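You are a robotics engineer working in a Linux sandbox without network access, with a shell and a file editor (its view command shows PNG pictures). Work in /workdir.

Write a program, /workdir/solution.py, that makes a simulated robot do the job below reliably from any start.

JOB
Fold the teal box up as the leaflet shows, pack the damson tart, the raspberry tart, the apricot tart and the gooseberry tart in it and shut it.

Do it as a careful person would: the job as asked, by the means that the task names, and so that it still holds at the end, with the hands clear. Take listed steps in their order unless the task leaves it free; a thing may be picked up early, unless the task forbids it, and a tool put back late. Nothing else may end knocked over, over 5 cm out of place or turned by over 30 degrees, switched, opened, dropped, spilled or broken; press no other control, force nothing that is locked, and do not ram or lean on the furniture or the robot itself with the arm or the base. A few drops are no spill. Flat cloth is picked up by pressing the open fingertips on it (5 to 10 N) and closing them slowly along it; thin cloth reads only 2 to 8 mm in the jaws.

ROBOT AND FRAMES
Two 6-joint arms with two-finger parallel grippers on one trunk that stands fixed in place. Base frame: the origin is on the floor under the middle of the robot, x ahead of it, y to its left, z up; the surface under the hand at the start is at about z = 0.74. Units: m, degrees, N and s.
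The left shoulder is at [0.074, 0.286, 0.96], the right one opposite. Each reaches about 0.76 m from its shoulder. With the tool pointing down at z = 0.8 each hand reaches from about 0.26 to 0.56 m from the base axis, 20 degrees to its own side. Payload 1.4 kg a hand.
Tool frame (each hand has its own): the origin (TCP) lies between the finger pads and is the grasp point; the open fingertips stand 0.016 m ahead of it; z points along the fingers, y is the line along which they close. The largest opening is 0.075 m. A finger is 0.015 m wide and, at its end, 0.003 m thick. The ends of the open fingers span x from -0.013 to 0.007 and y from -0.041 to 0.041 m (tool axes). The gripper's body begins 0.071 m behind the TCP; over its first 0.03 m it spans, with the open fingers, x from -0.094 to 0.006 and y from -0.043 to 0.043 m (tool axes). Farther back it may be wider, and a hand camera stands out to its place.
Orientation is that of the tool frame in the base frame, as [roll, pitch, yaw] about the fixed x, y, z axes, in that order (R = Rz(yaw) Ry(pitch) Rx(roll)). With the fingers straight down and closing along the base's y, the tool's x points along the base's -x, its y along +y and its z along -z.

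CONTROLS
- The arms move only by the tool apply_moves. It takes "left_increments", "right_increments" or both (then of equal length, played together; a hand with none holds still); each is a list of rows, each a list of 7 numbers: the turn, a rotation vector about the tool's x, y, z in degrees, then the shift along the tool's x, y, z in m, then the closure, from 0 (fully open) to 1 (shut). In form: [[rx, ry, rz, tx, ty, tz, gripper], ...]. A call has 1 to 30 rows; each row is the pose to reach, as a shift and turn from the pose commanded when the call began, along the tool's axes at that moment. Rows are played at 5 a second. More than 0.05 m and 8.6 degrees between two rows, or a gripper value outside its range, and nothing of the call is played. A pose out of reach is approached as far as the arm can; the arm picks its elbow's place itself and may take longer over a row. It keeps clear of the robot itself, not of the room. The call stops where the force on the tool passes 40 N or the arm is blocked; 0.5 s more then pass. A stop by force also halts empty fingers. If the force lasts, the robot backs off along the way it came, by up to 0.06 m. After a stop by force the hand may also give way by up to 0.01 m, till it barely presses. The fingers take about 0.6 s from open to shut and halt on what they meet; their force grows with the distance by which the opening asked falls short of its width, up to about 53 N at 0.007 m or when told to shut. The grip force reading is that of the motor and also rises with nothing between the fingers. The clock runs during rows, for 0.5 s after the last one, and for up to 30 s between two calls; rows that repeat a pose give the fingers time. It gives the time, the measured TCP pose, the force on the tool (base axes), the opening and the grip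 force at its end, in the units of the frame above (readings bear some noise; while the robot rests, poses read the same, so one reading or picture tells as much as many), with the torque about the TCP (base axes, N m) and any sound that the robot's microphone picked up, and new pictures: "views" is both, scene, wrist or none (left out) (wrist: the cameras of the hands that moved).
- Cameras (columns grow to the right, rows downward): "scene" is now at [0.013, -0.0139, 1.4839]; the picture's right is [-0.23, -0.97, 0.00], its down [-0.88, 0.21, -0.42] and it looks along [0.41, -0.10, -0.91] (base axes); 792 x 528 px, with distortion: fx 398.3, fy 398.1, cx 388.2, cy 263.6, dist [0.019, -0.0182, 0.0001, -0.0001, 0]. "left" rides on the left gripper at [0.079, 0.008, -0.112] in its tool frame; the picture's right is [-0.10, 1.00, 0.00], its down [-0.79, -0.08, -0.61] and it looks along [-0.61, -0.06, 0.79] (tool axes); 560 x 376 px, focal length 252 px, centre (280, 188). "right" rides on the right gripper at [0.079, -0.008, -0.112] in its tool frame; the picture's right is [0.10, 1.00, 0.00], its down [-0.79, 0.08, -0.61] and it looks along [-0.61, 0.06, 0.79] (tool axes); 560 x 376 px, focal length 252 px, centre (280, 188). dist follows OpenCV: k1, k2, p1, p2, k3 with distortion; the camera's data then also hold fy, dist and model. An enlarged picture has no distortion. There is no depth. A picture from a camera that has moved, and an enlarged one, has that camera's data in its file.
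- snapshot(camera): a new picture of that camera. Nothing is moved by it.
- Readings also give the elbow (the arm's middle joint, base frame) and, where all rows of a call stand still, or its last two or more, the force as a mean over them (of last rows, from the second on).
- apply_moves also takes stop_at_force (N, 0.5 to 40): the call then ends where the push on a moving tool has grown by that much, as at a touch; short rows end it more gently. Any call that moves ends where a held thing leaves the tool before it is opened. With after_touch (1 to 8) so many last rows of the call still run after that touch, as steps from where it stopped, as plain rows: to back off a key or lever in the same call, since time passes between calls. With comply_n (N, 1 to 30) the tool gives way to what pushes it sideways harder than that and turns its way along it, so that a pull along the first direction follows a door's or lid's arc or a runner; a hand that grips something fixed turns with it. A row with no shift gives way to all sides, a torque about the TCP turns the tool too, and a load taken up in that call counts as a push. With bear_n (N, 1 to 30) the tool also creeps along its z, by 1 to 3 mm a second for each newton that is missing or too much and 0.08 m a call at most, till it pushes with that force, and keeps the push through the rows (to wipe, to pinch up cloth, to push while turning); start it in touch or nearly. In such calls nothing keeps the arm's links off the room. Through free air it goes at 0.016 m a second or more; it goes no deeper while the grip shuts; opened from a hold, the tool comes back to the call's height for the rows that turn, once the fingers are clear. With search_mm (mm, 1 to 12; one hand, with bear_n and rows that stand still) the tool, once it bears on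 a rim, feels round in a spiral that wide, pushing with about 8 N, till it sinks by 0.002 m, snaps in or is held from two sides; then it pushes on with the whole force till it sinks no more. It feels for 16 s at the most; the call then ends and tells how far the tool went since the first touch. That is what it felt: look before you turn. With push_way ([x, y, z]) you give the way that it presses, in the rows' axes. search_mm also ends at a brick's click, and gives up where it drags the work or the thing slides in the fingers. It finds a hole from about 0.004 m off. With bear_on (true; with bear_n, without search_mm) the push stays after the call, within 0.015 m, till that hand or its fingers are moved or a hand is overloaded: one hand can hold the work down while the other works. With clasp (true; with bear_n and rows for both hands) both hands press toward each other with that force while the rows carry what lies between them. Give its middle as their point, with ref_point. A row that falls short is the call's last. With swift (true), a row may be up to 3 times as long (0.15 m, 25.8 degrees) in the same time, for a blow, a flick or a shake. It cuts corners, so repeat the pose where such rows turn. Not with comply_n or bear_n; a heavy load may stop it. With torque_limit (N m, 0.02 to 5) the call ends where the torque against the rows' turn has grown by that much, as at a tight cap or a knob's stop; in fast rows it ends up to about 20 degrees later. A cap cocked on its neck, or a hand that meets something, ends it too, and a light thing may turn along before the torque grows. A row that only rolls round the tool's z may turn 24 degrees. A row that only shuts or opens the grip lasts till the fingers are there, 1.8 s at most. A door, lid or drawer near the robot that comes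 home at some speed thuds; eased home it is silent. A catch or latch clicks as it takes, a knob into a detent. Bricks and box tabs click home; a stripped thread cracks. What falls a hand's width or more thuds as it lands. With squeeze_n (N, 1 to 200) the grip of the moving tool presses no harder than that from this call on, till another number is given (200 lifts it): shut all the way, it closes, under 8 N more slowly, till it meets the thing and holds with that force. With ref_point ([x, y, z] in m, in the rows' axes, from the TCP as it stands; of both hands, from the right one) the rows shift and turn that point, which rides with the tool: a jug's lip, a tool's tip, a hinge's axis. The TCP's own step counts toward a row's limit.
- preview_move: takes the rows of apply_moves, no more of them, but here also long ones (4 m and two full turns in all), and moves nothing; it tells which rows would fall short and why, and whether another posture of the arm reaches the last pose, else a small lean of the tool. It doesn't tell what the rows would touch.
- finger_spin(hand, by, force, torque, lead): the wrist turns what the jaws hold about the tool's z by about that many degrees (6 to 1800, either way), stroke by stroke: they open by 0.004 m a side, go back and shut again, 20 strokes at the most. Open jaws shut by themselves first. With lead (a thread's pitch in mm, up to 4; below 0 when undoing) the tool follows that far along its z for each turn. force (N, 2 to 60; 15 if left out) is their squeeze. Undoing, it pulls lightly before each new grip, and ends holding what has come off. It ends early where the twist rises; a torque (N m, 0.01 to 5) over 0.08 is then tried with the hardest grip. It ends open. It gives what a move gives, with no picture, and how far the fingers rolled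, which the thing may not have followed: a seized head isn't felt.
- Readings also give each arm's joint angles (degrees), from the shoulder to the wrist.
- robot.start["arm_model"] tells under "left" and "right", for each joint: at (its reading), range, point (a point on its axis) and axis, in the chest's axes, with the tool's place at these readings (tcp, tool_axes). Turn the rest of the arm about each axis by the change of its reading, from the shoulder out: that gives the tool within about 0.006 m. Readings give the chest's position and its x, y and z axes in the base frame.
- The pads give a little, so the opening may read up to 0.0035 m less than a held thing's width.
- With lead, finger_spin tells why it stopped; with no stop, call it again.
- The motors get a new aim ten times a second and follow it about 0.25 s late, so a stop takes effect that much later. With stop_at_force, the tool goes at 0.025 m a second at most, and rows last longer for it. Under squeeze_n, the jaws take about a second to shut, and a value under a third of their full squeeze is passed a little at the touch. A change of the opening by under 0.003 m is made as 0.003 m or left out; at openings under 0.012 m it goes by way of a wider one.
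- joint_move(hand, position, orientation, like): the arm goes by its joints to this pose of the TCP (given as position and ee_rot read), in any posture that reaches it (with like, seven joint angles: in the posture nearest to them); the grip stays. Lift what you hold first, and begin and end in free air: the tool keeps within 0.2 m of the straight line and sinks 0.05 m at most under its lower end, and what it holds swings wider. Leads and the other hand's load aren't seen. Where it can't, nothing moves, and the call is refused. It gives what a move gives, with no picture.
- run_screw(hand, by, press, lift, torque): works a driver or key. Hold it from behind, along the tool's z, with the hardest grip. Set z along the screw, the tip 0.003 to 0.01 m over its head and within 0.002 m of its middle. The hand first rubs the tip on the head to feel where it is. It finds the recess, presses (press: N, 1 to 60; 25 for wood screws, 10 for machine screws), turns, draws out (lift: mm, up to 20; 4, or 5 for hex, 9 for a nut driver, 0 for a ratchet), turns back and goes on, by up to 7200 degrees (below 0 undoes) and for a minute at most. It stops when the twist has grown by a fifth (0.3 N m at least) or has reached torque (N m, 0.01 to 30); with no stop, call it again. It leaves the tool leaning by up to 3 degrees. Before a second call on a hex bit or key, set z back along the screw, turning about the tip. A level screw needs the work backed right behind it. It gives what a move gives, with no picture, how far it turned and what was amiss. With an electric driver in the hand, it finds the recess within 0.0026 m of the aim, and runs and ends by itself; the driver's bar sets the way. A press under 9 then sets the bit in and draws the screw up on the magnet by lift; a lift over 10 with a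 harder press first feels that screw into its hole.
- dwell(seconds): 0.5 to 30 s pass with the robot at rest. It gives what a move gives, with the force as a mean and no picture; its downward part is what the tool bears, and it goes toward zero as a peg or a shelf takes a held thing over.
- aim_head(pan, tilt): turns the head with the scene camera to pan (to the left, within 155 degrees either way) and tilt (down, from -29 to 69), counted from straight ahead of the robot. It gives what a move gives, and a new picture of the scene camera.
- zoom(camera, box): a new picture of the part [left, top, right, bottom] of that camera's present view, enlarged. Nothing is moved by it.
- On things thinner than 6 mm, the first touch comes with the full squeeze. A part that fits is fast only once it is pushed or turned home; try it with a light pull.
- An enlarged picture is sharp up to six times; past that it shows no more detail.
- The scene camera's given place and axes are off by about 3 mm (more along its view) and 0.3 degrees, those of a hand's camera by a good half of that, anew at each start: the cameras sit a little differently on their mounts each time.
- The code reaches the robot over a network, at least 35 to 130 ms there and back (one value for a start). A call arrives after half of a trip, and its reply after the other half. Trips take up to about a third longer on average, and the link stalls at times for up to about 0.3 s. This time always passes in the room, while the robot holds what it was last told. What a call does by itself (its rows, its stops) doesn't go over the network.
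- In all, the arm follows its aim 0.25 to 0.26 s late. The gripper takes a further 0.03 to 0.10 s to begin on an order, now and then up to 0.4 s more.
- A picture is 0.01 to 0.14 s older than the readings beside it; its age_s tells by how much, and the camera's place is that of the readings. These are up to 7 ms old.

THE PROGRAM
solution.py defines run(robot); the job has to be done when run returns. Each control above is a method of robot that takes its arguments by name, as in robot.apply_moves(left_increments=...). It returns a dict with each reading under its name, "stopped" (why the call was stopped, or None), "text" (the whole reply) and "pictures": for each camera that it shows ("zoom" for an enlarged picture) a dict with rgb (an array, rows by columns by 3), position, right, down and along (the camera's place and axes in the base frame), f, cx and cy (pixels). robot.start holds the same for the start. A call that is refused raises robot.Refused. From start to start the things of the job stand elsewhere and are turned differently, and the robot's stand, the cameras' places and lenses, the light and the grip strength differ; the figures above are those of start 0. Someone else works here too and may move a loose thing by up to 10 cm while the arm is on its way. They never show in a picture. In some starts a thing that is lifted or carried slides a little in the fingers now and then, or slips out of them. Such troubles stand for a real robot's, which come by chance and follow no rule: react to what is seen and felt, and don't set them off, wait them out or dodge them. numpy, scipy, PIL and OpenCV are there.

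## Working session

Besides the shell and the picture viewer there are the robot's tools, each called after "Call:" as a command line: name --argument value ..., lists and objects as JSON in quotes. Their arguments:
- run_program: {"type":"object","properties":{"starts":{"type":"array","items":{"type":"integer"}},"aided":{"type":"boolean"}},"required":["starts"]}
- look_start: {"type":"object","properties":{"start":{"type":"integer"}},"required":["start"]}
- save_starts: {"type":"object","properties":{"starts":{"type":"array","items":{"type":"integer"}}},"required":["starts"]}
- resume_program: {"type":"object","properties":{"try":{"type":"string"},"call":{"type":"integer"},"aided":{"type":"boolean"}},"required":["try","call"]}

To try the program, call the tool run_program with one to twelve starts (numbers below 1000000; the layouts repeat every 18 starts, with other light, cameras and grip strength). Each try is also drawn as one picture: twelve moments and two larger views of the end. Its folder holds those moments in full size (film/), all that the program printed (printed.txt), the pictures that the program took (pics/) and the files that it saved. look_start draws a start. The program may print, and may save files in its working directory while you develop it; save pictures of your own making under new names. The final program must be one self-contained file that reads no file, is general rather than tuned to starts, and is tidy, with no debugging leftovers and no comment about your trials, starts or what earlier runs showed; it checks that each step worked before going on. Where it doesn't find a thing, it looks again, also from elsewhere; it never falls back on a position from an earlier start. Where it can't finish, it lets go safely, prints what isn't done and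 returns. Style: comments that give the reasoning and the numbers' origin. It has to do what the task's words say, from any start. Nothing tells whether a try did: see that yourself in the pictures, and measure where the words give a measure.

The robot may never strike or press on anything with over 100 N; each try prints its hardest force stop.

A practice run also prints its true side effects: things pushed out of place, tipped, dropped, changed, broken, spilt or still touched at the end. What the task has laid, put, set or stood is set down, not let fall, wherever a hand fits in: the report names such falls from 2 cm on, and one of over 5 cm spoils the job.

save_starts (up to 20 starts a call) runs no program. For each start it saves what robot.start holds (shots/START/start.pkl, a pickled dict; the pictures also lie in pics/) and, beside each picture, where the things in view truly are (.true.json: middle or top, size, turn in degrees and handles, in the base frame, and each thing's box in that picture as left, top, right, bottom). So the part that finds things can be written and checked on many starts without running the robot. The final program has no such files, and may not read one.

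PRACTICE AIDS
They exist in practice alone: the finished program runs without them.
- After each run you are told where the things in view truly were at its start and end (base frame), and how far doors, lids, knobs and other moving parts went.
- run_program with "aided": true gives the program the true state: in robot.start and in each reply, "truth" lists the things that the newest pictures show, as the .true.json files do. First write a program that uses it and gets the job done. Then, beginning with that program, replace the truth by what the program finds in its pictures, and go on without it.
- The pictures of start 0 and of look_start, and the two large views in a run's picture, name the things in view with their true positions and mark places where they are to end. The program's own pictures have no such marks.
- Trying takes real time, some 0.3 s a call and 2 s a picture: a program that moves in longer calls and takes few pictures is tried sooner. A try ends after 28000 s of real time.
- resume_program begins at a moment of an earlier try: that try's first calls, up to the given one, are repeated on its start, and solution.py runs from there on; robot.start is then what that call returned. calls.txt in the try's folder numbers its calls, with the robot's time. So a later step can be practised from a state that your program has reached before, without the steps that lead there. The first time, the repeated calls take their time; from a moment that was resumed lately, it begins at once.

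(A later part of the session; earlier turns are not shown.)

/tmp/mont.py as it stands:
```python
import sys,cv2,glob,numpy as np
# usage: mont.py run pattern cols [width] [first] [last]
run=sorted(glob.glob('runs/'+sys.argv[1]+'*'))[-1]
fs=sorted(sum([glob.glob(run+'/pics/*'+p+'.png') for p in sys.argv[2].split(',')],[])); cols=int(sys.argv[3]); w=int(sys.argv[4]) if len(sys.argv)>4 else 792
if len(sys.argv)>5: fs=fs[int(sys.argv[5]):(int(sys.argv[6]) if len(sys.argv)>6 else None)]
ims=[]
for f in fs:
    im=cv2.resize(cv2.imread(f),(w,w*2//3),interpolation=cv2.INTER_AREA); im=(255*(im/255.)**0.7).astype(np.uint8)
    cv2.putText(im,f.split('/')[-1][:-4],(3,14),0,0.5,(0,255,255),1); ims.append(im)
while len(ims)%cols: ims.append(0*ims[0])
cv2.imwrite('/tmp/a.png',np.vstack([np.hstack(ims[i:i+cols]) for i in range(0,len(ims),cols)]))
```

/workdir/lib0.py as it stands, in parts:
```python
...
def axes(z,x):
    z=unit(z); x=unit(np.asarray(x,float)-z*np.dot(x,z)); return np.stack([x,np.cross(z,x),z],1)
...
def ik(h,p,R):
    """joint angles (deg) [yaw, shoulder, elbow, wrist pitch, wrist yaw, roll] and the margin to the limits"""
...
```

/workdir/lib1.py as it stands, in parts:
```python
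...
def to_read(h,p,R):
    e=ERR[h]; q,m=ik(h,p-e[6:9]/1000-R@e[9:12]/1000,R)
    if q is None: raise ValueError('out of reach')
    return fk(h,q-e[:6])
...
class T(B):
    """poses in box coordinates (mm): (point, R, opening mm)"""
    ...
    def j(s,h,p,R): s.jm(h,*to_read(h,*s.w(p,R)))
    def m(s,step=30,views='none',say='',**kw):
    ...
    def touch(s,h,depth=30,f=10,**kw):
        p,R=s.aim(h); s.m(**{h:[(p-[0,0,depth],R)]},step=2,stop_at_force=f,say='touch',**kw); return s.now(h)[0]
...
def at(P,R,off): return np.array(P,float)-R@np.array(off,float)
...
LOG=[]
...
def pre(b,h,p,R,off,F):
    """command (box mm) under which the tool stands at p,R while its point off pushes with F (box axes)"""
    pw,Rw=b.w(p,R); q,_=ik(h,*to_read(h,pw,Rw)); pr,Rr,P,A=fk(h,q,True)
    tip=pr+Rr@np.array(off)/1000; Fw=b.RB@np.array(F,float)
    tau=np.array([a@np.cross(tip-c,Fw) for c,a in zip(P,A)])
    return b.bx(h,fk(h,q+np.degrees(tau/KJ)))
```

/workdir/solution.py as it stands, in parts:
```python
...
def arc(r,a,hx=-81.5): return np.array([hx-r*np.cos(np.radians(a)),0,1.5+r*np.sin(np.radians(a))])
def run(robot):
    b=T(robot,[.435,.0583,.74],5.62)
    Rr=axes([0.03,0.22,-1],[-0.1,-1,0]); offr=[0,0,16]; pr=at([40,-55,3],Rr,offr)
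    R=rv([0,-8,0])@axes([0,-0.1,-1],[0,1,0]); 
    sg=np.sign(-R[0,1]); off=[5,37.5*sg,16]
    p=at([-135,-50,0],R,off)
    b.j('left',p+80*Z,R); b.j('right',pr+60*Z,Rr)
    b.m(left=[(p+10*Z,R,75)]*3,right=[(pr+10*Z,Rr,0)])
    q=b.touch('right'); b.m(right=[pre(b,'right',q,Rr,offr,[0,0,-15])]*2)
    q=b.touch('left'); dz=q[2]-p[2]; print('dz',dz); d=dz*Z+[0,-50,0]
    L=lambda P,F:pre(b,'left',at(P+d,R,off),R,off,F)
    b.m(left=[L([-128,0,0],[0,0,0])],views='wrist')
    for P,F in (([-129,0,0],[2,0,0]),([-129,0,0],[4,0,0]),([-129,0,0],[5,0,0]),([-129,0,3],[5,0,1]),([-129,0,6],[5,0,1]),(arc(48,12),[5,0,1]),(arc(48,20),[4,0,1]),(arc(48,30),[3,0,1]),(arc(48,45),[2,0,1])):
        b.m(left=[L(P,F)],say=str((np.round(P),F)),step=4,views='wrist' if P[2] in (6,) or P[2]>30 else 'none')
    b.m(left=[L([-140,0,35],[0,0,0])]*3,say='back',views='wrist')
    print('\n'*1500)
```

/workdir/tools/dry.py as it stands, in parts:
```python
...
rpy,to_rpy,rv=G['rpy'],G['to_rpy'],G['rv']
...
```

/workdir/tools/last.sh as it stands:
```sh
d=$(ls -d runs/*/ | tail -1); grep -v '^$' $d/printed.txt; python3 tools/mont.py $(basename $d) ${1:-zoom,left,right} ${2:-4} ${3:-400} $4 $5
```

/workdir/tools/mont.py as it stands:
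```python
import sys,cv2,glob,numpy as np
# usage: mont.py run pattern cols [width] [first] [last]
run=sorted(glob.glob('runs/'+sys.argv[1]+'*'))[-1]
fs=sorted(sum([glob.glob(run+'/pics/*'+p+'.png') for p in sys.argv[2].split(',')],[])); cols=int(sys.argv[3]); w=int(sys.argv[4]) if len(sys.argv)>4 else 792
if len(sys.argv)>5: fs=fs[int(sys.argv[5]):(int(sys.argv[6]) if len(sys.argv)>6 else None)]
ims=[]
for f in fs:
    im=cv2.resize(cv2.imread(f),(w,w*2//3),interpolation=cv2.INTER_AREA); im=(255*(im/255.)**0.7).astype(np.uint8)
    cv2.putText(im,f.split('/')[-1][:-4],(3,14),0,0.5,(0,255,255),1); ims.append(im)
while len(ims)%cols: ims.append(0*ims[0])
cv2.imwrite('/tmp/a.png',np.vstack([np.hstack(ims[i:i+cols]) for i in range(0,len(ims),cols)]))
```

```bash
cd /workdir && cp exp.py exp_lift.py && cat >> lib1.py <<'E'
def run(robot):
    import traceback
    try: main(robot)
    except Exception: print(traceback.format_exc()[-700:])
    print('\n'*1500)
def preview(b,**kw):
    a={}
    for h,way in kw.items():
        p0,R0=b.cmd[h]; a[h+'_increments']=[]
        for w in way:
            p,R=to_read(h,*b.w(w[0],w[1])); a[h+'_increments'].append([*map(float,np.degrees(Rot.from_matrix(R0.T@R).as_rotvec())),*map(float,R0.T@(p-p0)),float(b.g[h])])
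    return b.r.preview_move(**a)
E
sed -i 's/^def run(robot)/def main(robot)/; /1500/d' exp_lift.py
cat > exp.py <<'E'
def main(robot):
    b=T(robot,[.435,.0583,.74],5.62)
    Rr=axes([0.03,0.22,-1],[-0.1,-1,0]); offr=[0,0,16]; pr=at([40,-55,3],Rr,offr)
    R=rv([0,-8,0])@axes([0,-0.1,-1],[0,1,0]); 
    sg=np.sign(-R[0,1]); off=[5,37.5*sg,16]
    p=at([-135,-50,0],R,off)
    print(ik('right',*to_read('right',*b.w(pr+60*Z,Rr))),ik('left',*to_read('left',*b.w(p+80*Z,R))))
    print(preview(b,right=[(pr+60*Z,Rr)])['text'])
    b.j('left',p+80*Z,R)
    r=preview(b,right=[(pr+60*Z+[0,-y,0],Rr) for y in (200,150,100,75,50,25,0)]); print(r['text'],r.keys())
    b.j('right',pr+60*Z+[0,-150,0],Rr)
    b.m(right=[(pr+60*Z,Rr)],step=10)
    print(b.last['text'])
    robot.aim_head(pan=0,tilt=55)
E
cat lib0.py lib1.py exp.py > solution.py && python3 tools/dry.py
```

```text
dry ok
```

Call:
resume_program --try "003_start2" --call 2

```text
start 2: the program ran to its end; ended at 12 s after 6 calls; force stops 0; side effects: none; picture: runs/019_start2/film.png
truly, at the start (base frame, m): teal box middle [0.435, 0.058, 0.741], turned 6.0 degrees; damson tart middle [0.435, -0.321, 0.761], turned -39.0 degrees; teal box inside top [0.435, 0.06, 0.743], turned 6.0 degrees; raspberry tart middle [0.501, -0.374, 0.761], turned -16.0 degrees; apricot tart middle [0.492, -0.251, 0.761], turned 7.0 degrees; gooseberry tart middle [0.557, -0.304, 0.761], turned 30.0 degrees; teal box left side middle [0.33, 0.048, 0.741], turned to 0.0 degrees (shut 90.0, open 0.0); teal box left front ear middle [0.341, -0.064, 0.741], turned to -0.0 degrees (shut 90.0, open 0.0); teal box left back ear middle [0.319, 0.158, 0.741], turned to 0.0 degrees (shut 90.0, open 0.0); teal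 box front wall middle [0.446, -0.052, 0.741], turned to -0.0 degrees (shut 90.0, open 0.0); teal box back wall middle [0.424, 0.169, 0.741], turned to -0.0 degrees (shut 90.0, open 0.0); cooling board middle [0.496, -0.312, 0.746], turned -39.0 degrees; teal box wall top middle [0.448, -0.079, 0.741], turned to -0.0 degrees (shut 90.0, open 0.0); teal box inner wall middle [0.451, -0.106, 0.741], turned to 0.0 degrees (shut 90.0, open 0.0); teal box left lid wing middle [0.319, 0.268, 0.741], turned to 0.0 degrees (shut 90.0, open 0.0); teal box right side middle [0.54, 0.069, 0.741], turned to 0.0 degrees (shut 90.0, open 0.0)
truly, at the end (base frame, m): teal box middle [0.435, 0.058, 0.741], turned 6.0 degrees; damson tart middle [0.435, -0.321, 0.761], turned -39.0 degrees; teal box inside top [0.435, 0.06, 0.743], turned 6.0 degrees; raspberry tart middle [0.501, -0.374, 0.761], turned -16.0 degrees; apricot tart middle [0.492, -0.251, 0.761], turned 7.0 degrees; gooseberry tart middle [0.557, -0.304, 0.761], turned 30.0 degrees; teal box front wall middle [0.446, -0.052, 0.741], turned to -0.0 degrees (shut 90.0, open 0.0); teal box wall top middle [0.448, -0.079, 0.741], turned to -0.0 degrees (shut 90.0, open 0.0); teal box right front ear middle [0.551, -0.043, 0.741], turned to -0.0 degrees (shut 90.0, open 0.0); teal box left side middle [0.33, 0.048, 0.741], turned to 0.0 degrees (shut 90.0, open 0.0); teal box left front ear middle [0.341, -0.064, 0.741], turned to -0.0 degrees (shut 90.0, open 0.0); teal box inner wall middle [0.451, -0.106, 0.741], turned to 0.0 degrees (shut 90.0, open 0.0); teal box right side middle [0.54, 0.069, 0.741], turned to 0.0 degrees (shut 90.0, open 0.0); teal box left back ear middle [0.319, 0.158, 0.741], turned to 0.0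 degrees (shut 90.0, open 0.0); teal box back wall middle [0.424, 0.169, 0.741], turned to -0.0 degrees (shut 90.0, open 0.0); teal box right back ear middle [0.529, 0.178, 0.741], turned to 0.0 degrees (shut 90.0, open 0.0)
truly, parts that move: teal box left side turns from 90 (shut) to 0 (open) degrees: 0 at the start, 0 to 0 on the way, 0 at the end; teal box left front ear turns from 90 (shut) to 0 (open) degrees: -0 at the start, -0 to -0 on the way, -0 at the end; teal box left back ear turns from 90 (shut) to 0 (open) degrees: 0 at the start, 0 to 0 on the way, 0 at the end; teal box front wall turns from 90 (shut) to 0 (open) degrees: -0 at the start, -0 to -0 on the way, -0 at the end; teal box back wall turns from 90 (shut) to 0 (open) degrees: -0 at the start, -0 to -0 on the way, -0 at the end; teal box wall top turns from 90 (shut) to 0 (open) degrees: -0 at the start, -0 to -0 on the way, -0 at the end; teal box inner wall turns from 90 (shut) to 0 (open) degrees: 0 at the start, 0 to 0 on the way, 0 at the end; teal box left lid wing turns from 90 (shut) to 0 (open) degrees: 0 at the start, 0 to 0 on the way, 0 at the end
78. ] e [  1.1 -30.9  -0.6] [ 0.2 -0.   0. ] F [-5. -2. -0.] o74.9    
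clock: 10.9
left_position: [0.337, -0.0147, 0.8423]
left_ee_rot: [171.6, 8.7, 94.4]
left_force: [-2.0, 1.0, 1.3]
left_wrist_torque: [0.01, 0.05, 0.0]
left_opening: 0.0749
left_gripper_force: 0.1
left_joint angles: [52.8, 34.9, 0.0, 90.5, 42.8, 92.4, -32.4]
left_elbow: [0.1629, 0.1639, 1.1772]
right_position: [0.4854, -0.0315, 0.8176]
right_ee_rot: [175.4, 15.6, -90.2]
right_force: [-5.1, -2.8, -0.1]
right_wrist_torque: [0.01, 0.02, 0.04]
right_opening: 0.0749
right_gripper_force: 0.0
right_joint angles: [31.2, 63.2, 0.0, 44.2, 68.3, 74.3, -58.6]
right_elbow: [0.279, -0.167, 1.0791]
right hand out of reach, approached as far as the arm can: row 13 (row 13: the arm would meet the other arm; short by 0.01 m and 0.0 degrees)
right joints allow a turn about the tool's z of: [0.0, -50.0]
chest position: [-0.0001, -0.0001, 0.9599]
chest axes: [[1.0, 0.0, 0.0], [0.0, 1.0, 0.0], [0.0, 0.0, 1.0]]
head pan, tilt: [4.8, 67.8]
```

```bash
cd /workdir && sh tools/last.sh scene 1 792 -1 2>&1 | tail -60
```

```text
(array([ 34.3,  71.1,  28.6,  75.6,  74.9, -55.5]), 12.408307789695215) (array([ 52.8,  35.1,  90.3,  43. ,  92.4, -32.5]), 45.02622277536193)
every row is in reach
right hand would fall short: row 6, 7 (row 6: the arm would meet the other arm; short by 0.005 m and 0.0 degrees; no clear posture reaches the last pose from here; it does with the tool turned by [15.0, 0.0, -1.0] degrees about the base axes) dict_keys(['stopped', 'text', 'right hand would fall short', 'pictures'])
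 r t11 [ 40.6 -89.3  78. ] e [  1.1 -30.9  -0.6] [ 0.2 -0.   0. ] F [-5. -2. -0.] o74.9    
clock: 10.9
left_position: [0.337, -0.0147, 0.8423]
left_ee_rot: [171.6, 8.7, 94.4]
left_force: [-2.0, 1.0, 1.3]
left_wrist_torque: [0.01, 0.05, 0.0]
left_opening: 0.0749
left_gripper_force: 0.1
left_joint angles: [52.8, 34.9, 0.0, 90.5, 42.8, 92.4, -32.4]
left_elbow: [0.1629, 0.1639, 1.1772]
right_position: [0.4854, -0.0315, 0.8176]
right_ee_rot: [175.4, 15.6, -90.2]
right_force: [-5.1, -2.8, -0.1]
right_wrist_torque: [0.01, 0.02, 0.04]
right_opening: 0.0749
right_gripper_force: 0.0
right_joint angles: [31.2, 63.2, 0.0, 44.2, 68.3, 74.3, -58.6]
right_elbow: [0.279, -0.167, 1.0791]
right hand out of reach, approached as far as the arm can: row 13 (row 13: the arm would meet the other arm; short by 0.01 m and 0.0 degrees)
right joints allow a turn about the tool's z of: [0.0, -50.0]
chest position: [-0.0001, -0.0001, 0.9599]
chest axes: [[1.0, 0.0, 0.0], [0.0, 1.0, 0.0], [0.0, 0.0, 1.0]]
head pan, tilt: [4.8, 67.8]
```

View /tmp/a.png

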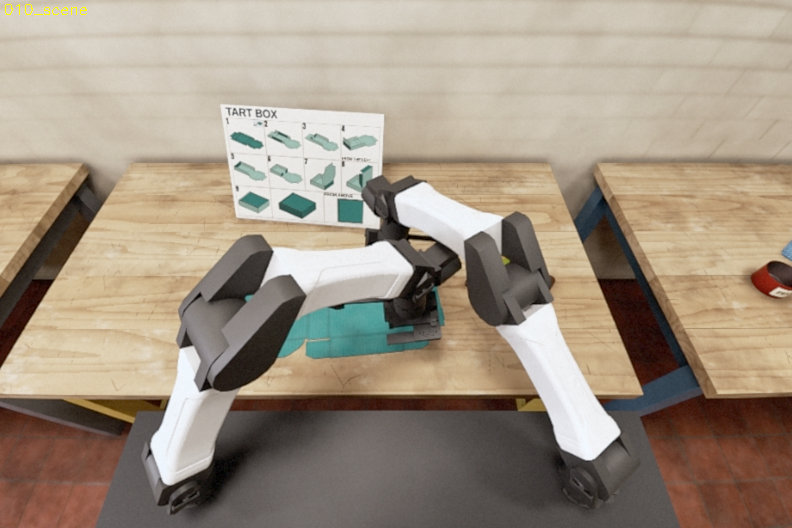

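```bash
cd /workdir && ls runs/019_start2/film; cat runs/019_start2/calls.txt | cut -c1-150
```

```text
00_0s.png
01_0s.png
02_6s.png
03_6s.png
04_6s.png
05_11s.png
06_11s.png
07_12s.png
08_12s.png
09_12s.png
10_12s.png
11_12s.png
1 2.1 s joint_move
2 3.5 s joint_move
3 3.7 s preview_move
4 5.8 s joint_move
5 6.0 s preview_move
6 7.6 s joint_move
7 10.9 s apply_moves
8 12.1 s aim_head
```

```bash
cd /workdir && cat > exp.py <<'E'
def arc(r,a,hx=-81.5): return np.array([hx-r*np.cos(np.radians(a)),0,1.5+r*np.sin(np.radians(a))])
def main(robot):
    b=T(robot,[.435,.0583,.74],5.62)
    Rr=axes([0.17,0.15,-1],[-1,-0.9,0]); offr=[0,0,16]; pr=at([30,-55,3],Rr,offr)
    R=rv([0,-8,0])@axes([0,-0.1,-1],[0,1,0]); 
    sg=np.sign(-R[0,1]); off=[5,37.5*sg,16]
    p=at([-135,60,0],R,off)
    b.j('right',pr+50*Z,Rr); b.m(right=[(pr+10*Z,Rr,0)]*3)
    q=b.touch('right'); b.m(right=[pre(b,'right',q,Rr,offr,[0,0,-15])]*2)
    b.j('left',p+[-20,60,60],R); b.m(left=[(p+10*Z,R,75)]*2)
    q=b.touch('left'); dz=q[2]-p[2]; print('dz',dz); d=dz*Z+[0,60,0]
    L=lambda P,F:pre(b,'left',at(P+d,R,off),R,off,[F[0],-0.3*F[0],F[2]])
    b.m(left=[L([-128,0,0],[0,0,0])],views='wrist')
    for P,F in (([-129,0,0],[2,0,0]),([-129,0,0],[4,0,0]),([-129,0,0],[5,0,0]),([-129,0,3],[5,0,1]),([-129,0,6],[5,0,1]),(arc(48,12),[5,0,1]),(arc(48,20),[4,0,1]),(arc(48,30),[3,0,1]),(arc(48,45),[2,0,1])):
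        b.m(left=[L(P,F)],say=str((np.round(P),F)),step=4,views='wrist' if P[2] in (6,) or P[2]>30 else 'none')
    b.m(left=[L([-140,0,35],[0,0,0])]*3,say='back',views='wrist')
E
cat lib0.py lib1.py exp.py > solution.py && python3 tools/dry.py
```

```text
dry ok
```

Call:
resume_program --try "003_start2" --call 2 --aided true

```text
start 2: the program ran to its end; ended at 27 s after 18 calls; force stops 0; side effects: sr box is still touched; picture: runs/020_start2/film.png
truly, at the start (base frame, m): teal box middle [0.435, 0.058, 0.741], turned 6.0 degrees; damson tart middle [0.435, -0.321, 0.761], turned -39.0 degrees; teal box inside top [0.435, 0.06, 0.743], turned 6.0 degrees; raspberry tart middle [0.501, -0.374, 0.761], turned -16.0 degrees; apricot tart middle [0.492, -0.251, 0.761], turned 7.0 degrees; gooseberry tart middle [0.557, -0.304, 0.761], turned 30.0 degrees; teal box left side middle [0.33, 0.048, 0.741], turned to 0.0 degrees (shut 90.0, open 0.0); teal box left front ear middle [0.341, -0.064, 0.741], turned to -0.0 degrees (shut 90.0, open 0.0); teal box left back ear middle [0.319, 0.158, 0.741], turned to 0.0 degrees (shut 90.0, open 0.0); teal box front wall middle [0.446, -0.052, 0.741], turned to -0.0 degrees (shut 90.0, open 0.0); teal box back wall middle [0.424, 0.169, 0.741], turned to -0.0 degrees (shut 90.0, open 0.0); cooling board middle [0.496, -0.312, 0.746], turned -39.0 degrees; teal box wall top middle [0.448, -0.079, 0.741], turned to -0.0 degrees (shut 90.0, open 0.0); teal box inner wall middle [0.451, -0.106, 0.741], turned to 0.0 degrees (shut 90.0, open 0.0); teal box left lid wing middle [0.319, 0.268, 0.741], turned to 0.0 degrees (shut 90.0, open 0.0); teal box right side middle [0.54, 0.069, 0.741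], turned to 0.0 degrees (shut 90.0, open 0.0)
truly, at the end (base frame, m): teal box middle [0.448, 0.06, 0.742], turned 2.0 degrees; teal box inside top [0.448, 0.062, 0.743], turned 2.0 degrees; raspberry tart middle [0.501, -0.374, 0.761], turned -16.0 degrees; teal box front wall middle [0.451, -0.05, 0.742], turned to 0.0 degrees (shut 90.0, open 0.0); teal box left side middle [0.343, 0.057, 0.742], turned to 0.6 degrees (shut 90.0, open 0.0); teal box wall top middle [0.452, -0.078, 0.742], turned to 0.0 degrees (shut 90.0, open 0.0); teal box left back ear middle [0.34, 0.168, 0.742], turned to 0.0 degrees (shut 90.0, open 0.0); teal box right front ear middle [0.557, -0.049, 0.742], turned to 0.0 degrees (shut 90.0, open 0.0); teal box right side middle [0.554, 0.063, 0.742], turned to 0.0 degrees (shut 90.0, open 0.0); teal box inner wall middle [0.453, -0.105, 0.742], turned to 0.0 degrees (shut 90.0, open 0.0); teal box left front ear middle [0.346, -0.055, 0.742], turned to 0.0 degrees (shut 90.0, open 0.0); teal box back wall middle [0.445, 0.171, 0.742], turned to -0.0 degrees (shut 90.0, open 0.0); teal box left lid wing middle [0.347, 0.277, 0.742], turned to 0.0 degrees (shut 90.0, open 0.0); teal box right back ear middle [0.551, 0.173, 0.742], turned to 0.0 degrees (shut 90.0, open 0.0); teal box lid middle [0.442, 0.277, 0.741], turned to 0.0 degrees (shut 90.0, open 0.0); teal box lid flap middle [0.44, 0.377, 0.741], turned to 0.0 degrees (shut 90.0, open 0.0)
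truly, parts that move: teal box left side turns from 90 (shut) to 0 (open) degrees: 0 at the start, 0 to 0.6 on the way, 0.6 at the end; teal box left front ear turns from 90 (shut) to 0 (open) degrees: -0 at the start, -0 to -0 on the way, 0 at the end; teal box left back ear turns from 90 (shut) to 0 (open) degrees: 0 at the start, 0 to 0 on the way, 0 at the end; teal box front wall turns from 90 (shut) to 0 (open) degrees: -0 at the start, -0 to -0 on the way, 0 at the end; teal box back wall turns from 90 (shut) to 0 (open) degrees: -0 at the start, -0 to -0 on the way, -0 at the end; teal box wall top turns from 90 (shut) to 0 (open) degrees: -0 at the start, -0 to -0 on the way, 0 at the end; teal box inner wall turns from 90 (shut) to 0 (open) degrees: 0 at the start, 0 to 0 on the way, 0 at the end; teal box left lid wing turns from 90 (shut) to 0 (open) degrees: 0 at the start, 0 to 0 on the way, 0 at the end
.0, 0)
(array([-129,    0,    6]), [5, 0, 1]) l t21 [-77.3  49.9  35.1] e [-1.4  0.1 -0.4] [-0.2  0.6  0.2] F [-1.  0. -3.] o74.9    left_side=1 ([0.448, 0.06, 0.742], 2.0, 0)
(array([-128.,    0.,   11.]), [5, 0, 1]) l t22 [-77.6  50.3  39.4] e [-2.1  0.4 -1.6] [-0.1  0.6  0.3] F [-0. -0. -1.] o74.9    left_side=1 ([0.448, 0.06, 0.742], 2.0, 0)
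(array([-127.,    0.,   18.]), [4, 0, 1]) l t23 [-78.2  52.2  44.2] e [-0.9  1.  -2.1] [0.2 0.1 0.3] F [ 1. -0. -4.] o74.9    left_side=1 ([0.448, 0.06, 0.742], 2.0, 0)
(array([-123.,    0.,   25.]), [3, 0, 1]) l t24 [-78.4  53.3  51.6] e [-1.2  0.7 -1.2] [-0.  -0.2  0.4] F [-1. -1. -2.] o74.9    left_side=1 ([0.448, 0.06, 0.742], 2.0, 0)
(array([-115.,    0.,   35.]), [2, 0, 1]) l t25 [-73.5  54.9  60.5] e [-0.4  1.  -1.1] [-0.1 -0.1  0.1] F [-1.  0. -3.] o74.9    left_side=1 ([0.448, 0.06, 0.742], 2.0, 0)
back l t26 [-105.    55.5   57.4] e [ 0.1 -1.2 -1.3] [ 0.1  0.1 -0.1] F [ 2. -3. -1.] o74.9    left_side=1 ([0.448, 0.06, 0.742], 2.0, 0)
```

```bash
cd /workdir && sh tools/last.sh left 2 500 2>&1 | tail -60
```

```text
 r t7 [ 27.3 -56.5  32.1] e [-0.   0.9  3.5] [ 0.1 -0.   0. ] F [-0. -0.  2.] o0.0     ([0.435, 0.058, 0.741], 6.0, 0)
touch r t8 [ 27.4 -57.2  26.4] e [0. 0. 0.] [0. 0. 0.] F [-2. -0. -1.] o0.0 in row 4 (right hand): the force on the tool changed    ([0.435, 0.058, 0.741], 6.0, 0)
 r t9 [ 23.5 -59.6  17.6] e [3.4 5.6 9.2] [ 0.9 -1.1 -0.1] F [-4. -2. 13.] o0.0     ([0.435, 0.058, 0.741], 6.0, 0)
 l t13 [-100.2   57.1   30. ] e [-0.   0.5 -1.5] [-0.  -0.2 -0.1] F [-2.  3.  0.] o74.9     ([0.435, 0.058, 0.741], 6.0, 0)
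touch l t15 [-99.9  56.   23.7] e [0. 0. 0.] [0. 0. 0.] F [ 0. -0.  2.] o74.9 in row 7 (left hand): the force on the tool changed     ([0.435, 0.058, 0.741], 6.0, 0)
dz 2.2220324113127816
 l t16 [-94.6  57.8  23.6] e [-1.4  1.2 -0.1] [0.1 0.3 0.1] F [-4.  2.  1.] o74.9     ([0.435, 0.058, 0.741], 6.0, 0)
(array([-129,    0,    0]), [2, 0, 0]) l t17 [-94.2  57.2  24.3] e [-7.2  3.3 -1.4] [0.5 1.6 0.2] F [ 2. -2. -0.] o74.9     ([0.435, 0.058, 0.741], 5.0, 0)
(array([-129,    0,    0]), [4, 0, 0]) l t18 [-84.   53.5  27.5] e [-4.2  2.2 -0.3] [0.2 1.3 0.1] F [-1. -2. -0.] o74.9     ([0.443, 0.06, 0.742], 3.0, 0)
(array([-129,    0,    0]), [5, 0, 0]) l t19 [-79.7  51.4  28.1] e [-3.5  1.5 -0.8] [0.1 1.  0.2] F [-2.  3.  2.] o74.9    left_side=1 ([0.448, 0.06, 0.742], 2.0, 0)
(array([-129,    0,    3]), [5, 0, 1]) l t20 [-77.6  49.6  31.8] e [-1.6 -0.2 -0.7] [-0.1  0.7  0.2] F [-1. -1. -2.] o74.9    left_side=1 ([0.448, 0.06, 0.742], 2.0, 0)
(array([-129,    0,    6]), [5, 0, 1]) l t21 [-77.3  49.9  35.1] e [-1.4  0.1 -0.4] [-0.2  0.6  0.2] F [-1.  0. -3.] o74.9    left_side=1 ([0.448, 0.06, 0.742], 2.0, 0)
(array([-128.,    0.,   11.]), [5, 0, 1]) l t22 [-77.6  50.3  39.4] e [-2.1  0.4 -1.6] [-0.1  0.6  0.3] F [-0. -0. -1.] o74.9    left_side=1 ([0.448, 0.06, 0.742], 2.0, 0)
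(array([-127.,    0.,   18.]), [4, 0, 1]) l t23 [-78.2  52.2  44.2] e [-0.9  1.  -2.1] [0.2 0.1 0.3] F [ 1. -0. -4.] o74.9    left_side=1 ([0.448, 0.06, 0.742], 2.0, 0)
(array([-123.,    0.,   25.]), [3, 0, 1]) l t24 [-78.4  53.3  51.6] e [-1.2  0.7 -1.2] [-0.  -0.2  0.4] F [-1. -1. -2.] o74.9    left_side=1 ([0.448, 0.06, 0.742], 2.0, 0)
(array([-115.,    0.,   35.]), [2, 0, 1]) l t25 [-73.5  54.9  60.5] e [-0.4  1.  -1.1] [-0.1 -0.1  0.1] F [-1.  0. -3.] o74.9    left_side=1 ([0.448, 0.06, 0.742], 2.0, 0)
back l t26 [-105.    55.5   57.4] e [ 0.1 -1.2 -1.3] [ 0.1  0.1 -0.1] F [ 2. -3. -1.] o74.9    left_side=1 ([0.448, 0.06, 0.742], 2.0, 0)
```

View /tmp/a.png

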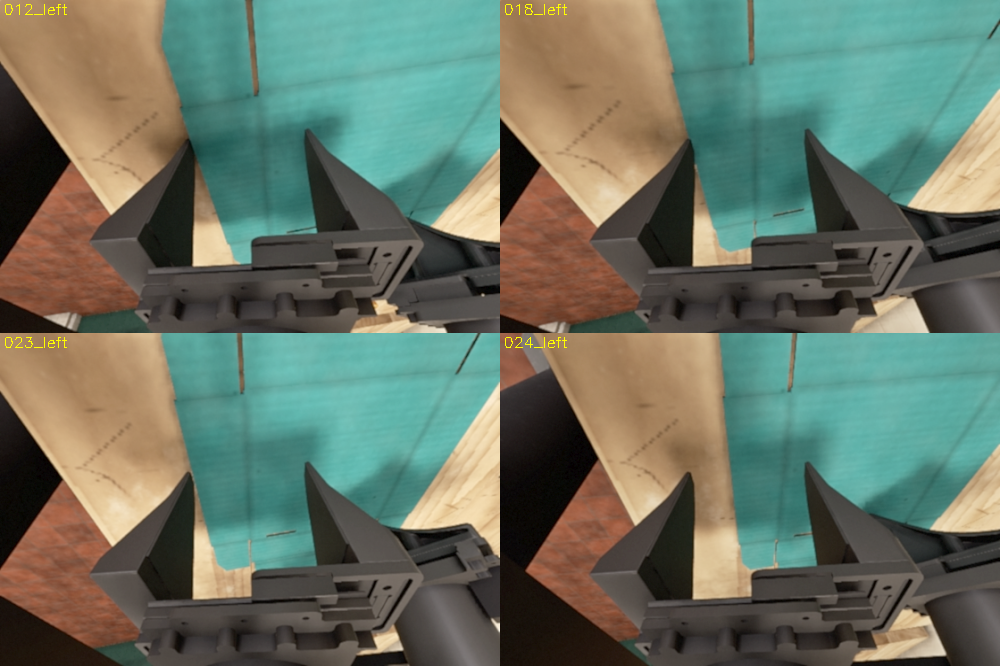

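```bash
cd /workdir && cp exp.py exp_lift.py && cat > exp.py <<'E'
def main(robot):
    b=T(robot,[.435,.0583,.74],5.62)
    R=axes([0.17,-0.12,-1],[-0.17,0.12,0]); off=[0,0,16]; p=at([-40,40,3],R,off)
    b.j('left',p+60*Z,R); b.m(left=[(p+10*Z,R,0)]*3)
    for dz in (3,0,-3):
        b.m(left=[(p+dz*Z,R)]*2,step=3,say=str(dz))
    for dz in (-3,-7):
      for d in ([0,0],[0,10],[0,20],[0,40],[0,40],[0,20],[0,0],[0,-10]):
        b.m(left=[(p+[*d,dz],R)]*2,step=4,say=str((d,dz)))
    b.m(left=[(p+20*Z,R)])
    pickle.dump(LOG,open('log.pkl','wb'))
import pickle
E
cat lib0.py lib1.py exp.py > solution.py && python3 tools/dry.py
```

```text
dry ok
```

Call:
resume_program --try "003_start2" --call 2 --aided true

```text
start 2: the program ran to its end; ended at 37 s after 22 calls; force stops 0; side effects: none; picture: runs/021_start2/film.png
truly, at the start (base frame, m): teal box middle [0.435, 0.058, 0.741], turned 6.0 degrees; damson tart middle [0.435, -0.321, 0.761], turned -39.0 degrees; teal box inside top [0.435, 0.06, 0.743], turned 6.0 degrees; raspberry tart middle [0.501, -0.374, 0.761], turned -16.0 degrees; apricot tart middle [0.492, -0.251, 0.761], turned 7.0 degrees; gooseberry tart middle [0.557, -0.304, 0.761], turned 30.0 degrees; teal box left side middle [0.33, 0.048, 0.741], turned to 0.0 degrees (shut 90.0, open 0.0); teal box left front ear middle [0.341, -0.064, 0.741], turned to -0.0 degrees (shut 90.0, open 0.0); teal box left back ear middle [0.319, 0.158, 0.741], turned to 0.0 degrees (shut 90.0, open 0.0); teal box front wall middle [0.446, -0.052, 0.741], turned to -0.0 degrees (shut 90.0, open 0.0); teal box back wall middle [0.424, 0.169, 0.741], turned to -0.0 degrees (shut 90.0, open 0.0); cooling board middle [0.496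, -0.312, 0.746], turned -39.0 degrees; teal box wall top middle [0.448, -0.079, 0.741], turned to -0.0 degrees (shut 90.0, open 0.0); teal box inner wall middle [0.451, -0.106, 0.741], turned to 0.0 degrees (shut 90.0, open 0.0); teal box left lid wing middle [0.319, 0.268, 0.741], turned to 0.0 degrees (shut 90.0, open 0.0); teal box right side middle [0.54, 0.069, 0.741], turned to 0.0 degrees (shut 90.0, open 0.0)
truly, at the end (base frame, m): teal box middle [0.436, 0.065, 0.742], turned 5.0 degrees; damson tart middle [0.435, -0.321, 0.761], turned -39.0 degrees; teal box inside top [0.436, 0.067, 0.743], turned 5.0 degrees; raspberry tart middle [0.501, -0.374, 0.761], turned -16.0 degrees; apricot tart middle [0.492, -0.251, 0.761], turned 7.0 degrees; gooseberry tart middle [0.557, -0.304, 0.761], turned 30.0 degrees; teal box left side middle [0.331, 0.055, 0.742], turned to 0.0 degrees (shut 90.0, open 0.0); teal box back wall middle [0.426, 0.175, 0.742], turned to 0.0 degrees (shut 90.0, open 0.0); teal box left back ear middle [0.321, 0.165, 0.742], turned to 0.0 degrees (shut 90.0, open 0.0); teal box right side middle [0.541, 0.075, 0.742], turned to 0.0 degrees (shut 90.0, open 0.0); teal box front wall middle [0.446, -0.045, 0.742], turned to 0.0 degrees (shut 90.0, open 0.0); teal box left front ear middle [0.341, -0.057, 0.742], turned to 0.0 degrees (shut 90.0, open 0.0); teal box right back ear middle [0.531, 0.185, 0.742], turned to 0.0 degrees (shut 90.0, open 0.0); teal box wall top middle [0.449, -0.072, 0.742], turned to 0.0 degrees (shut 90.0, open 0.0); teal box lid middle [0.416, 0.281, 0.742], turned to -0.0 degrees (shut 90.0, open 0.0); teal box left lid wing middle [0.32, 0.275, 0.742], turned to 0.0 degrees (shut 90.0, open 0.0)
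truly, parts that move: teal box left side turns from 90 (shut) to 0 (open) degrees: 0 at the start, 0 to 0 on the way, 0 at the end; teal box left front ear turns from 90 (shut) to 0 (open) degrees: -0 at the start, -0 to -0 on the way, 0 at the end; teal box left back ear turns from 90 (shut) to 0 (open) degrees: 0 at the start, 0 to 0 on the way, 0 at the end; teal box front wall turns from 90 (shut) to 0 (open) degrees: -0 at the start, -0 to -0 on the way, 0 at the end; teal box back wall turns from 90 (shut) to 0 (open) degrees: -0 at the start, -0 to -0 on the way, 0 at the end; teal box wall top turns from 90 (shut) to 0 (open) degrees: -0 at the start, -0 to -0 on the way, 0 at the end; teal box inner wall turns from 90 (shut) to 0 (open) degrees: 0 at the start, 0 to 0 on the way, 0 at the end; teal box left lid wing turns from 90 (shut) to 0 (open) degrees: 0 at the start, 0 to 0 on the way, 0 at the end
.3] [ 0.5 -0.3 -0.1] F [-0. -2. 19.] o0.0     ([0.436, 0.065, 0.741], 5.0, 0)
([0, 20], -7) l t27 [-40.4  53.8  18.9] e [ 2.2 -8.1  7.3] [-1.8 -0.1  0.1] F [-0. -3. 19.] o0.0     ([0.436, 0.065, 0.741], 5.0, 0)
([0, 40], -7) l t30 [-40.2  57.6  19.1] e [  2.4 -24.3   7.4] [-6.5  0.3  0.3] F [-1. -6. 15.] o0.0     ([0.436, 0.065, 0.741], 5.0, 0)
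([0, 40], -7) l t31 [-40.1  57.6  19.1] e [  2.5 -24.2   7.4] [-6.5  0.3  0.3] F [-1. -5. 14.] o0.0     ([0.436, 0.066, 0.741], 5.0, 0)
([0, 20], -7) l t33 [-40.3  54.2  19. ] e [ 2.3 -7.7  7.3] [-2.6  0.   0. ] F [-2.  0. 18.] o0.0     ([0.436, 0.066, 0.741], 5.0, 0)
([0, 0], -7) l t35 [-42.2  48.8  18.9] e [0.5 6.9 7.2] [ 1.9 -0.2 -0.3] F [-2.  5. 20.] o0.0     ([0.436, 0.066, 0.741], 5.0, 0)
([0, -10], -7) l t36 [-42.3  47.2  18.6] e [ 0.3 15.3  7. ] [ 4.2 -0.5 -0.4] F [-2.  6. 20.] o0.0     ([0.436, 0.066, 0.741], 5.0, 0)
 l t37 [-41.1  43.9  38.6] e [ 1.6  2.  -0. ] [ 0.6 -0.1 -0.1] F [ 4. -2. -2.] o0.0     ([0.436, 0.065, 0.742], 5.0, 0)
```

```bash
cd /workdir && sh tools/last.sh left 2 500 2>&1 | tail -60
```

```text
 l t7 [-42.5  42.2  31.3] e [0.2 0.4 2.6] [-0.2 -0.2  0. ] F [-0. -1.  2.] o0.0     ([0.435, 0.058, 0.741], 6.0, 0)
3 l t8 [-42.7  41.9  23.3] e [-0.  -0.   1.6] [-0.1 -0.1 -0.1] F [-0. -0.  1.] o0.0     ([0.435, 0.058, 0.741], 6.0, 0)
0 l t9 [-42.9  43.1  20.9] e [-0.2  1.2  2.2] [-0.1 -0.1  0. ] F [-1. -0.  4.] o0.0     ([0.435, 0.058, 0.741], 6.0, 0)
-3 l t10 [-42.9  42.9  19.8] e [-0.2  1.   4.1] [-0.1 -0.   0. ] F [-1.  0. 11.] o0.0     ([0.435, 0.058, 0.741], 6.0, 0)
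([0, 0], -3) l t12 [-42.9  43.   19.8] e [-0.2  1.1  4.1] [-0.1 -0.   0. ] F [-1.  0. 11.] o0.0     ([0.435, 0.058, 0.741], 6.0, 0)
([0, 10], -3) l t13 [-42.3  44.9  20. ] e [ 0.4 -6.9  4.4] [-1.9  0.2  0.1] F [ 0. -3.  9.] o0.0     ([0.435, 0.058, 0.741], 6.0, 0)
([0, 20], -3) l t14 [-42.   47.1  19.9] e [  0.7 -14.8   4.3] [-4.1  0.3  0.2] F [ 1. -5.  8.] o0.0     ([0.435, 0.059, 0.741], 6.0, 0)
([0, 40], -3) l t16 [-38.8  64.2  20. ] e [  3.9 -17.7   4.3] [-4.4 -0.4  0.2] F [ 1. -5.  9.] o0.0     ([0.436, 0.072, 0.741], 5.0, 0)
([0, 40], -3) l t18 [-38.8  64.3  20. ] e [  3.9 -17.6   4.3] [-4.4 -0.4  0.2] F [ 1. -5.  8.] o0.0     ([0.436, 0.072, 0.741], 5.0, 0)
([0, 20], -3) l t20 [-39.8  60.   20.2] e [ 2.8 -1.9  4.5] [-0.6 -0.8 -0.2] F [-2.  2.  9.] o0.0     ([0.437, 0.073, 0.741], 5.0, 0)
([0, 0], -3) l t22 [-40.8  56.   19.5] e [ 1.9 14.2  3.9] [ 3.9 -1.  -0.4] F [-1.  7. 12.] o0.0     ([0.437, 0.073, 0.741], 5.0, 0)
([0, -10], -3) l t23 [-42.2  47.3  19.9] e [ 0.4 15.5  4.2] [ 4.5 -0.7 -0.6] F [-2.  5. 10.] o0.0     ([0.436, 0.066, 0.741], 5.0, 0)
([0, 0], -7) l t25 [-42.3  48.9  18.8] e [0.4 7.  7.1] [ 2.3 -0.5 -0.4] F [-1.  1. 22.] o0.0     ([0.436, 0.065, 0.741], 5.0, 0)
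([0, 10], -7) l t26 [-40.8  51.6  19. ] e [ 1.8 -0.3  7.3] [ 0.5 -0.3 -0.1] F [-0. -2. 19.] o0.0     ([0.436, 0.065, 0.741], 5.0, 0)
([0, 20], -7) l t27 [-40.4  53.8  18.9] e [ 2.2 -8.1  7.3] [-1.8 -0.1  0.1] F [-0. -3. 19.] o0.0     ([0.436, 0.065, 0.741], 5.0, 0)
([0, 40], -7) l t30 [-40.2  57.6  19.1] e [  2.4 -24.3   7.4] [-6.5  0.3  0.3] F [-1. -6. 15.] o0.0     ([0.436, 0.065, 0.741], 5.0, 0)
([0, 40], -7) l t31 [-40.1  57.6  19.1] e [  2.5 -24.2   7.4] [-6.5  0.3  0.3] F [-1. -5. 14.] o0.0     ([0.436, 0.066, 0.741], 5.0, 0)
([0, 20], -7) l t33 [-40.3  54.2  19. ] e [ 2.3 -7.7  7.3] [-2.6  0.   0. ] F [-2.  0. 18.] o0.0     ([0.436, 0.066, 0.741], 5.0, 0)
([0, 0], -7) l t35 [-42.2  48.8  18.9] e [0.5 6.9 7.2] [ 1.9 -0.2 -0.3] F [-2.  5. 20.] o0.0     ([0.436, 0.066, 0.741], 5.0, 0)
([0, -10], -7) l t36 [-42.3  47.2  18.6] e [ 0.3 15.3  7. ] [ 4.2 -0.5 -0.4] F [-2.  6. 20.] o0.0     ([0.436, 0.066, 0.741], 5.0, 0)
 l t37 [-41.1  43.9  38.6] e [ 1.6  2.  -0. ] [ 0.6 -0.1 -0.1] F [ 4. -2. -2.] o0.0     ([0.436, 0.065, 0.742], 5.0, 0)
Traceback (most recent call last):
  File "/workdir/tools/mont.py", line 11, in <module>
    cv2.imwrite('/tmp/a.png',np.vstack([np.hstack(ims[i:i+cols]) for i in range(0,len(ims),cols)]))
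                             ~~~~~~~~~^^^^^^^^^^^^^^^^^^^^^^^^^^^^^^^^^^^^^^^^^^^^^^^^^^^^^^^^^^^^
ValueError: need at least one array to concatenate
```

```bash
cd /workdir
cat > exp.py <<'E'
def arc(r,a,hx=-81.5): return np.array([hx-r*np.cos(np.radians(a)),0,1.5+r*np.sin(np.radians(a))])
def main(robot):
    b=T(robot,[.435,.0583,.74],5.62)
    Rr=axes([0.17,0.15,-1],[-1,-0.9,0]); offr=[0,0,16]; pr=at([30,-55,3],Rr,offr)
    R=rv([0,-11,0])@axes([0,-0.1,-1],[0,1,0]); 
    sg=np.sign(-R[0,1]); off=[5,37.5*sg,16]
    p=at([-135,60,0],R,off)
    b.j('right',pr+50*Z,Rr); b.j('left',p+[-20,60,60],R); b.m(left=[(p+10*Z,R,75)]*2,right=[(pr+10*Z,Rr,0)]*3)
    H=pre(b,'right',pr,Rr,offr,[0,0,-15]); print(H[0]-pr)
    b.m(right=[H]*2,left=[(p-2*Z,R)]*2,step=3)
    L=lambda P,d:(at(np.array(P)+[d,60-0.3*d,0],R,off),R)
    for P,d in (([-129,0,-2],6),([-129,0,-2],14),([-129,0,-1],20),([-129,0,1],20),([-129,0,3],20),([-129,0,6],20),([-129,0,9],20),(arc(48,15),20),(arc(48,22),16),(arc(48,30),12),(arc(48,45),8)):
        b.m(left=[L(P,d)],say=str((np.round(P).tolist(),d)),step=3,views='wrist' if P[2] in (6,) or P[2]>30 else 'none')
    b.m(left=[L([-140,0,35],0)]*3,right=[H],say='back',views='wrist')
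E
cat lib0.py lib1.py exp.py > solution.py && python3 tools/dry.py
```

```text
dry ok
```

Call:
resume_program --try "003_start2" --call 2 --aided true

```text
start 2: the program ran to its end; ended at 26 s after 16 calls; force stops 0; side effects: sr box is still touched; picture: runs/022_start2/film.png
truly, at the start (base frame, m): teal box middle [0.435, 0.058, 0.741], turned 6.0 degrees; damson tart middle [0.435, -0.321, 0.761], turned -39.0 degrees; teal box inside top [0.435, 0.06, 0.743], turned 6.0 degrees; raspberry tart middle [0.501, -0.374, 0.761], turned -16.0 degrees; apricot tart middle [0.492, -0.251, 0.761], turned 7.0 degrees; gooseberry tart middle [0.557, -0.304, 0.761], turned 30.0 degrees; teal box left side middle [0.33, 0.048, 0.741], turned to 0.0 degrees (shut 90.0, open 0.0); teal box left front ear middle [0.341, -0.064, 0.741], turned to -0.0 degrees (shut 90.0, open 0.0); teal box left back ear middle [0.319, 0.158, 0.741], turned to 0.0 degrees (shut 90.0, open 0.0); teal box front wall middle [0.446, -0.052, 0.741], turned to -0.0 degrees (shut 90.0, open 0.0); teal box back wall middle [0.424, 0.169, 0.741], turned to -0.0 degrees (shut 90.0, open 0.0); cooling board middle [0.496, -0.312, 0.746], turned -39.0 degrees; teal box wall top middle [0.448, -0.079, 0.741], turned to -0.0 degrees (shut 90.0, open 0.0); teal box inner wall middle [0.451, -0.106, 0.741], turned to 0.0 degrees (shut 90.0, open 0.0); teal box left lid wing middle [0.319, 0.268, 0.741], turned to 0.0 degrees (shut 90.0, open 0.0); teal box right side middle [0.54, 0.069, 0.741], turned to 0.0 degrees (shut 90.0, open 0.0)
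truly, at the end (base frame, m): teal box middle [0.435, 0.058, 0.741], turned 5.0 degrees; teal box inside top [0.435, 0.06, 0.743], turned 5.0 degrees; raspberry tart middle [0.501, -0.374, 0.761], turned -16.0 degrees; teal box front wall middle [0.446, -0.052, 0.742], turned to 0.0 degrees (shut 90.0, open 0.0); teal box left back ear middle [0.32, 0.158, 0.742], turned to 0.0 degrees (shut 90.0, open 0.0); teal box left side middle [0.33, 0.049, 0.742], turned to 0.6 degrees (shut 90.0, open 0.0); teal box wall top middle [0.448, -0.079, 0.742], turned to -0.0 degrees (shut 90.0, open 0.0); teal box right front ear middle [0.551, -0.044, 0.742], turned to 0.0 degrees (shut 90.0, open 0.0); teal box right side middle [0.54, 0.068, 0.742], turned to 0.0 degrees (shut 90.0, open 0.0); teal box inner wall middle [0.451, -0.106, 0.742], turned to -0.0 degrees (shut 90.0, open 0.0); teal box back wall middle [0.425, 0.169, 0.741], turned to 0.0 degrees (shut 90.0, open 0.0); teal box left front ear middle [0.341, -0.063, 0.742], turned to 0.0 degrees (shut 90.0, open 0.0); teal box left lid wing middle [0.32, 0.268, 0.742], turned to 0.0 degrees (shut 90.0, open 0.0); teal box right back ear middle [0.53, 0.178, 0.742], turned to 0.0 degrees (shut 90.0, open 0.0); teal box lid middle [0.415, 0.274, 0.741], turned to -0.0 degrees (shut 90.0, open 0.0); teal box right lid wing middle [0.51, 0.286, 0.742], turned to 0.0 degrees (shut 90.0, open 0.0)
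truly, parts that move: teal box left side turns from 90 (shut) to 0 (open) degrees: 0 at the start, 0 to 4.9 on the way, 0.6 at the end; teal box left front ear turns from 90 (shut) to 0 (open) degrees: -0 at the start, -0 to -0 on the way, 0 at the end; teal box left back ear turns from 90 (shut) to 0 (open) degrees: 0 at the start, 0 to 0 on the way, 0 at the end; teal box front wall turns from 90 (shut) to 0 (open) degrees: -0 at the start, -0 to -0 on the way, 0 at the end; teal box back wall turns from 90 (shut) to 0 (open) degrees: -0 at the start, -0 to -0 on the way, 0 at the end; teal box wall top turns from 90 (shut) to 0 (open) degrees: -0 at the start, -0 to -0 on the way, -0 at the end; teal box inner wall turns from 90 (shut) to 0 (open) degrees: 0 at the start, 0 to 0 on the way, -0 at the end; teal box left lid wing turns from 90 (shut) to 0 (open) degrees: 0 at the start, 0 to 0 on the way, 0 at the end
129, 0, 9], 20) l t19 [-91.6  57.3  27.5] e [-16.3   6.7  -4.8] [1.2 4.2 0.7] F [-4.  1. -4.] o74.9    left_side=5 ([0.435, 0.058, 0.741], 5.0, 0)
([-128.0, 0.0, 14.0], 20) l t20 [-78.3  53.1  34.4] e [-4.1  2.5 -2.8] [0.5 1.1 0.3] F [ 0. -1. -3.] o74.9    left_side=1 ([0.435, 0.058, 0.741], 5.0, 0)
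([-126.0, 0.0, 19.0], 16) l t21 [-76.9  51.1  40.8] e [-0.6 -0.7 -2. ] [-0.1  0.3  0.2] F [-1. -0. -1.] o74.9    left_side=1 ([0.435, 0.058, 0.741], 5.0, 0)
([-123.0, 0.0, 25.0], 12) l t23 [-77.8  51.6  47.5] e [-0.4 -1.4 -1.3] [-0.1  0.2  0.1] F [ 2. -2. -2.] o74.9    left_side=1 ([0.435, 0.058, 0.741], 5.0, 0)
([-115.0, 0.0, 35.0], 8) l t24 [-74.1  53.3  57. ] e [-0.4 -0.9 -1.7] [-0.   0.3  0.1] F [-1. -1. -2.] o74.9    left_side=1 ([0.435, 0.058, 0.741], 5.0, 0)
back l t26 [-106.9   56.5   58.4] e [-0.5 -0.2  0.1] [ 0.3  0.1 -0.2] F [ 2. -2. -1.] o74.9  back r t26 [ 23.9 -60.3  16.1] e [ 4.   5.2 15.5] [ 1.2 -1.  -0.2] F [-1. -2. 21.] o0.0    left_side=1 ([0.435, 0.058, 0.741], 5.0, 0)
```

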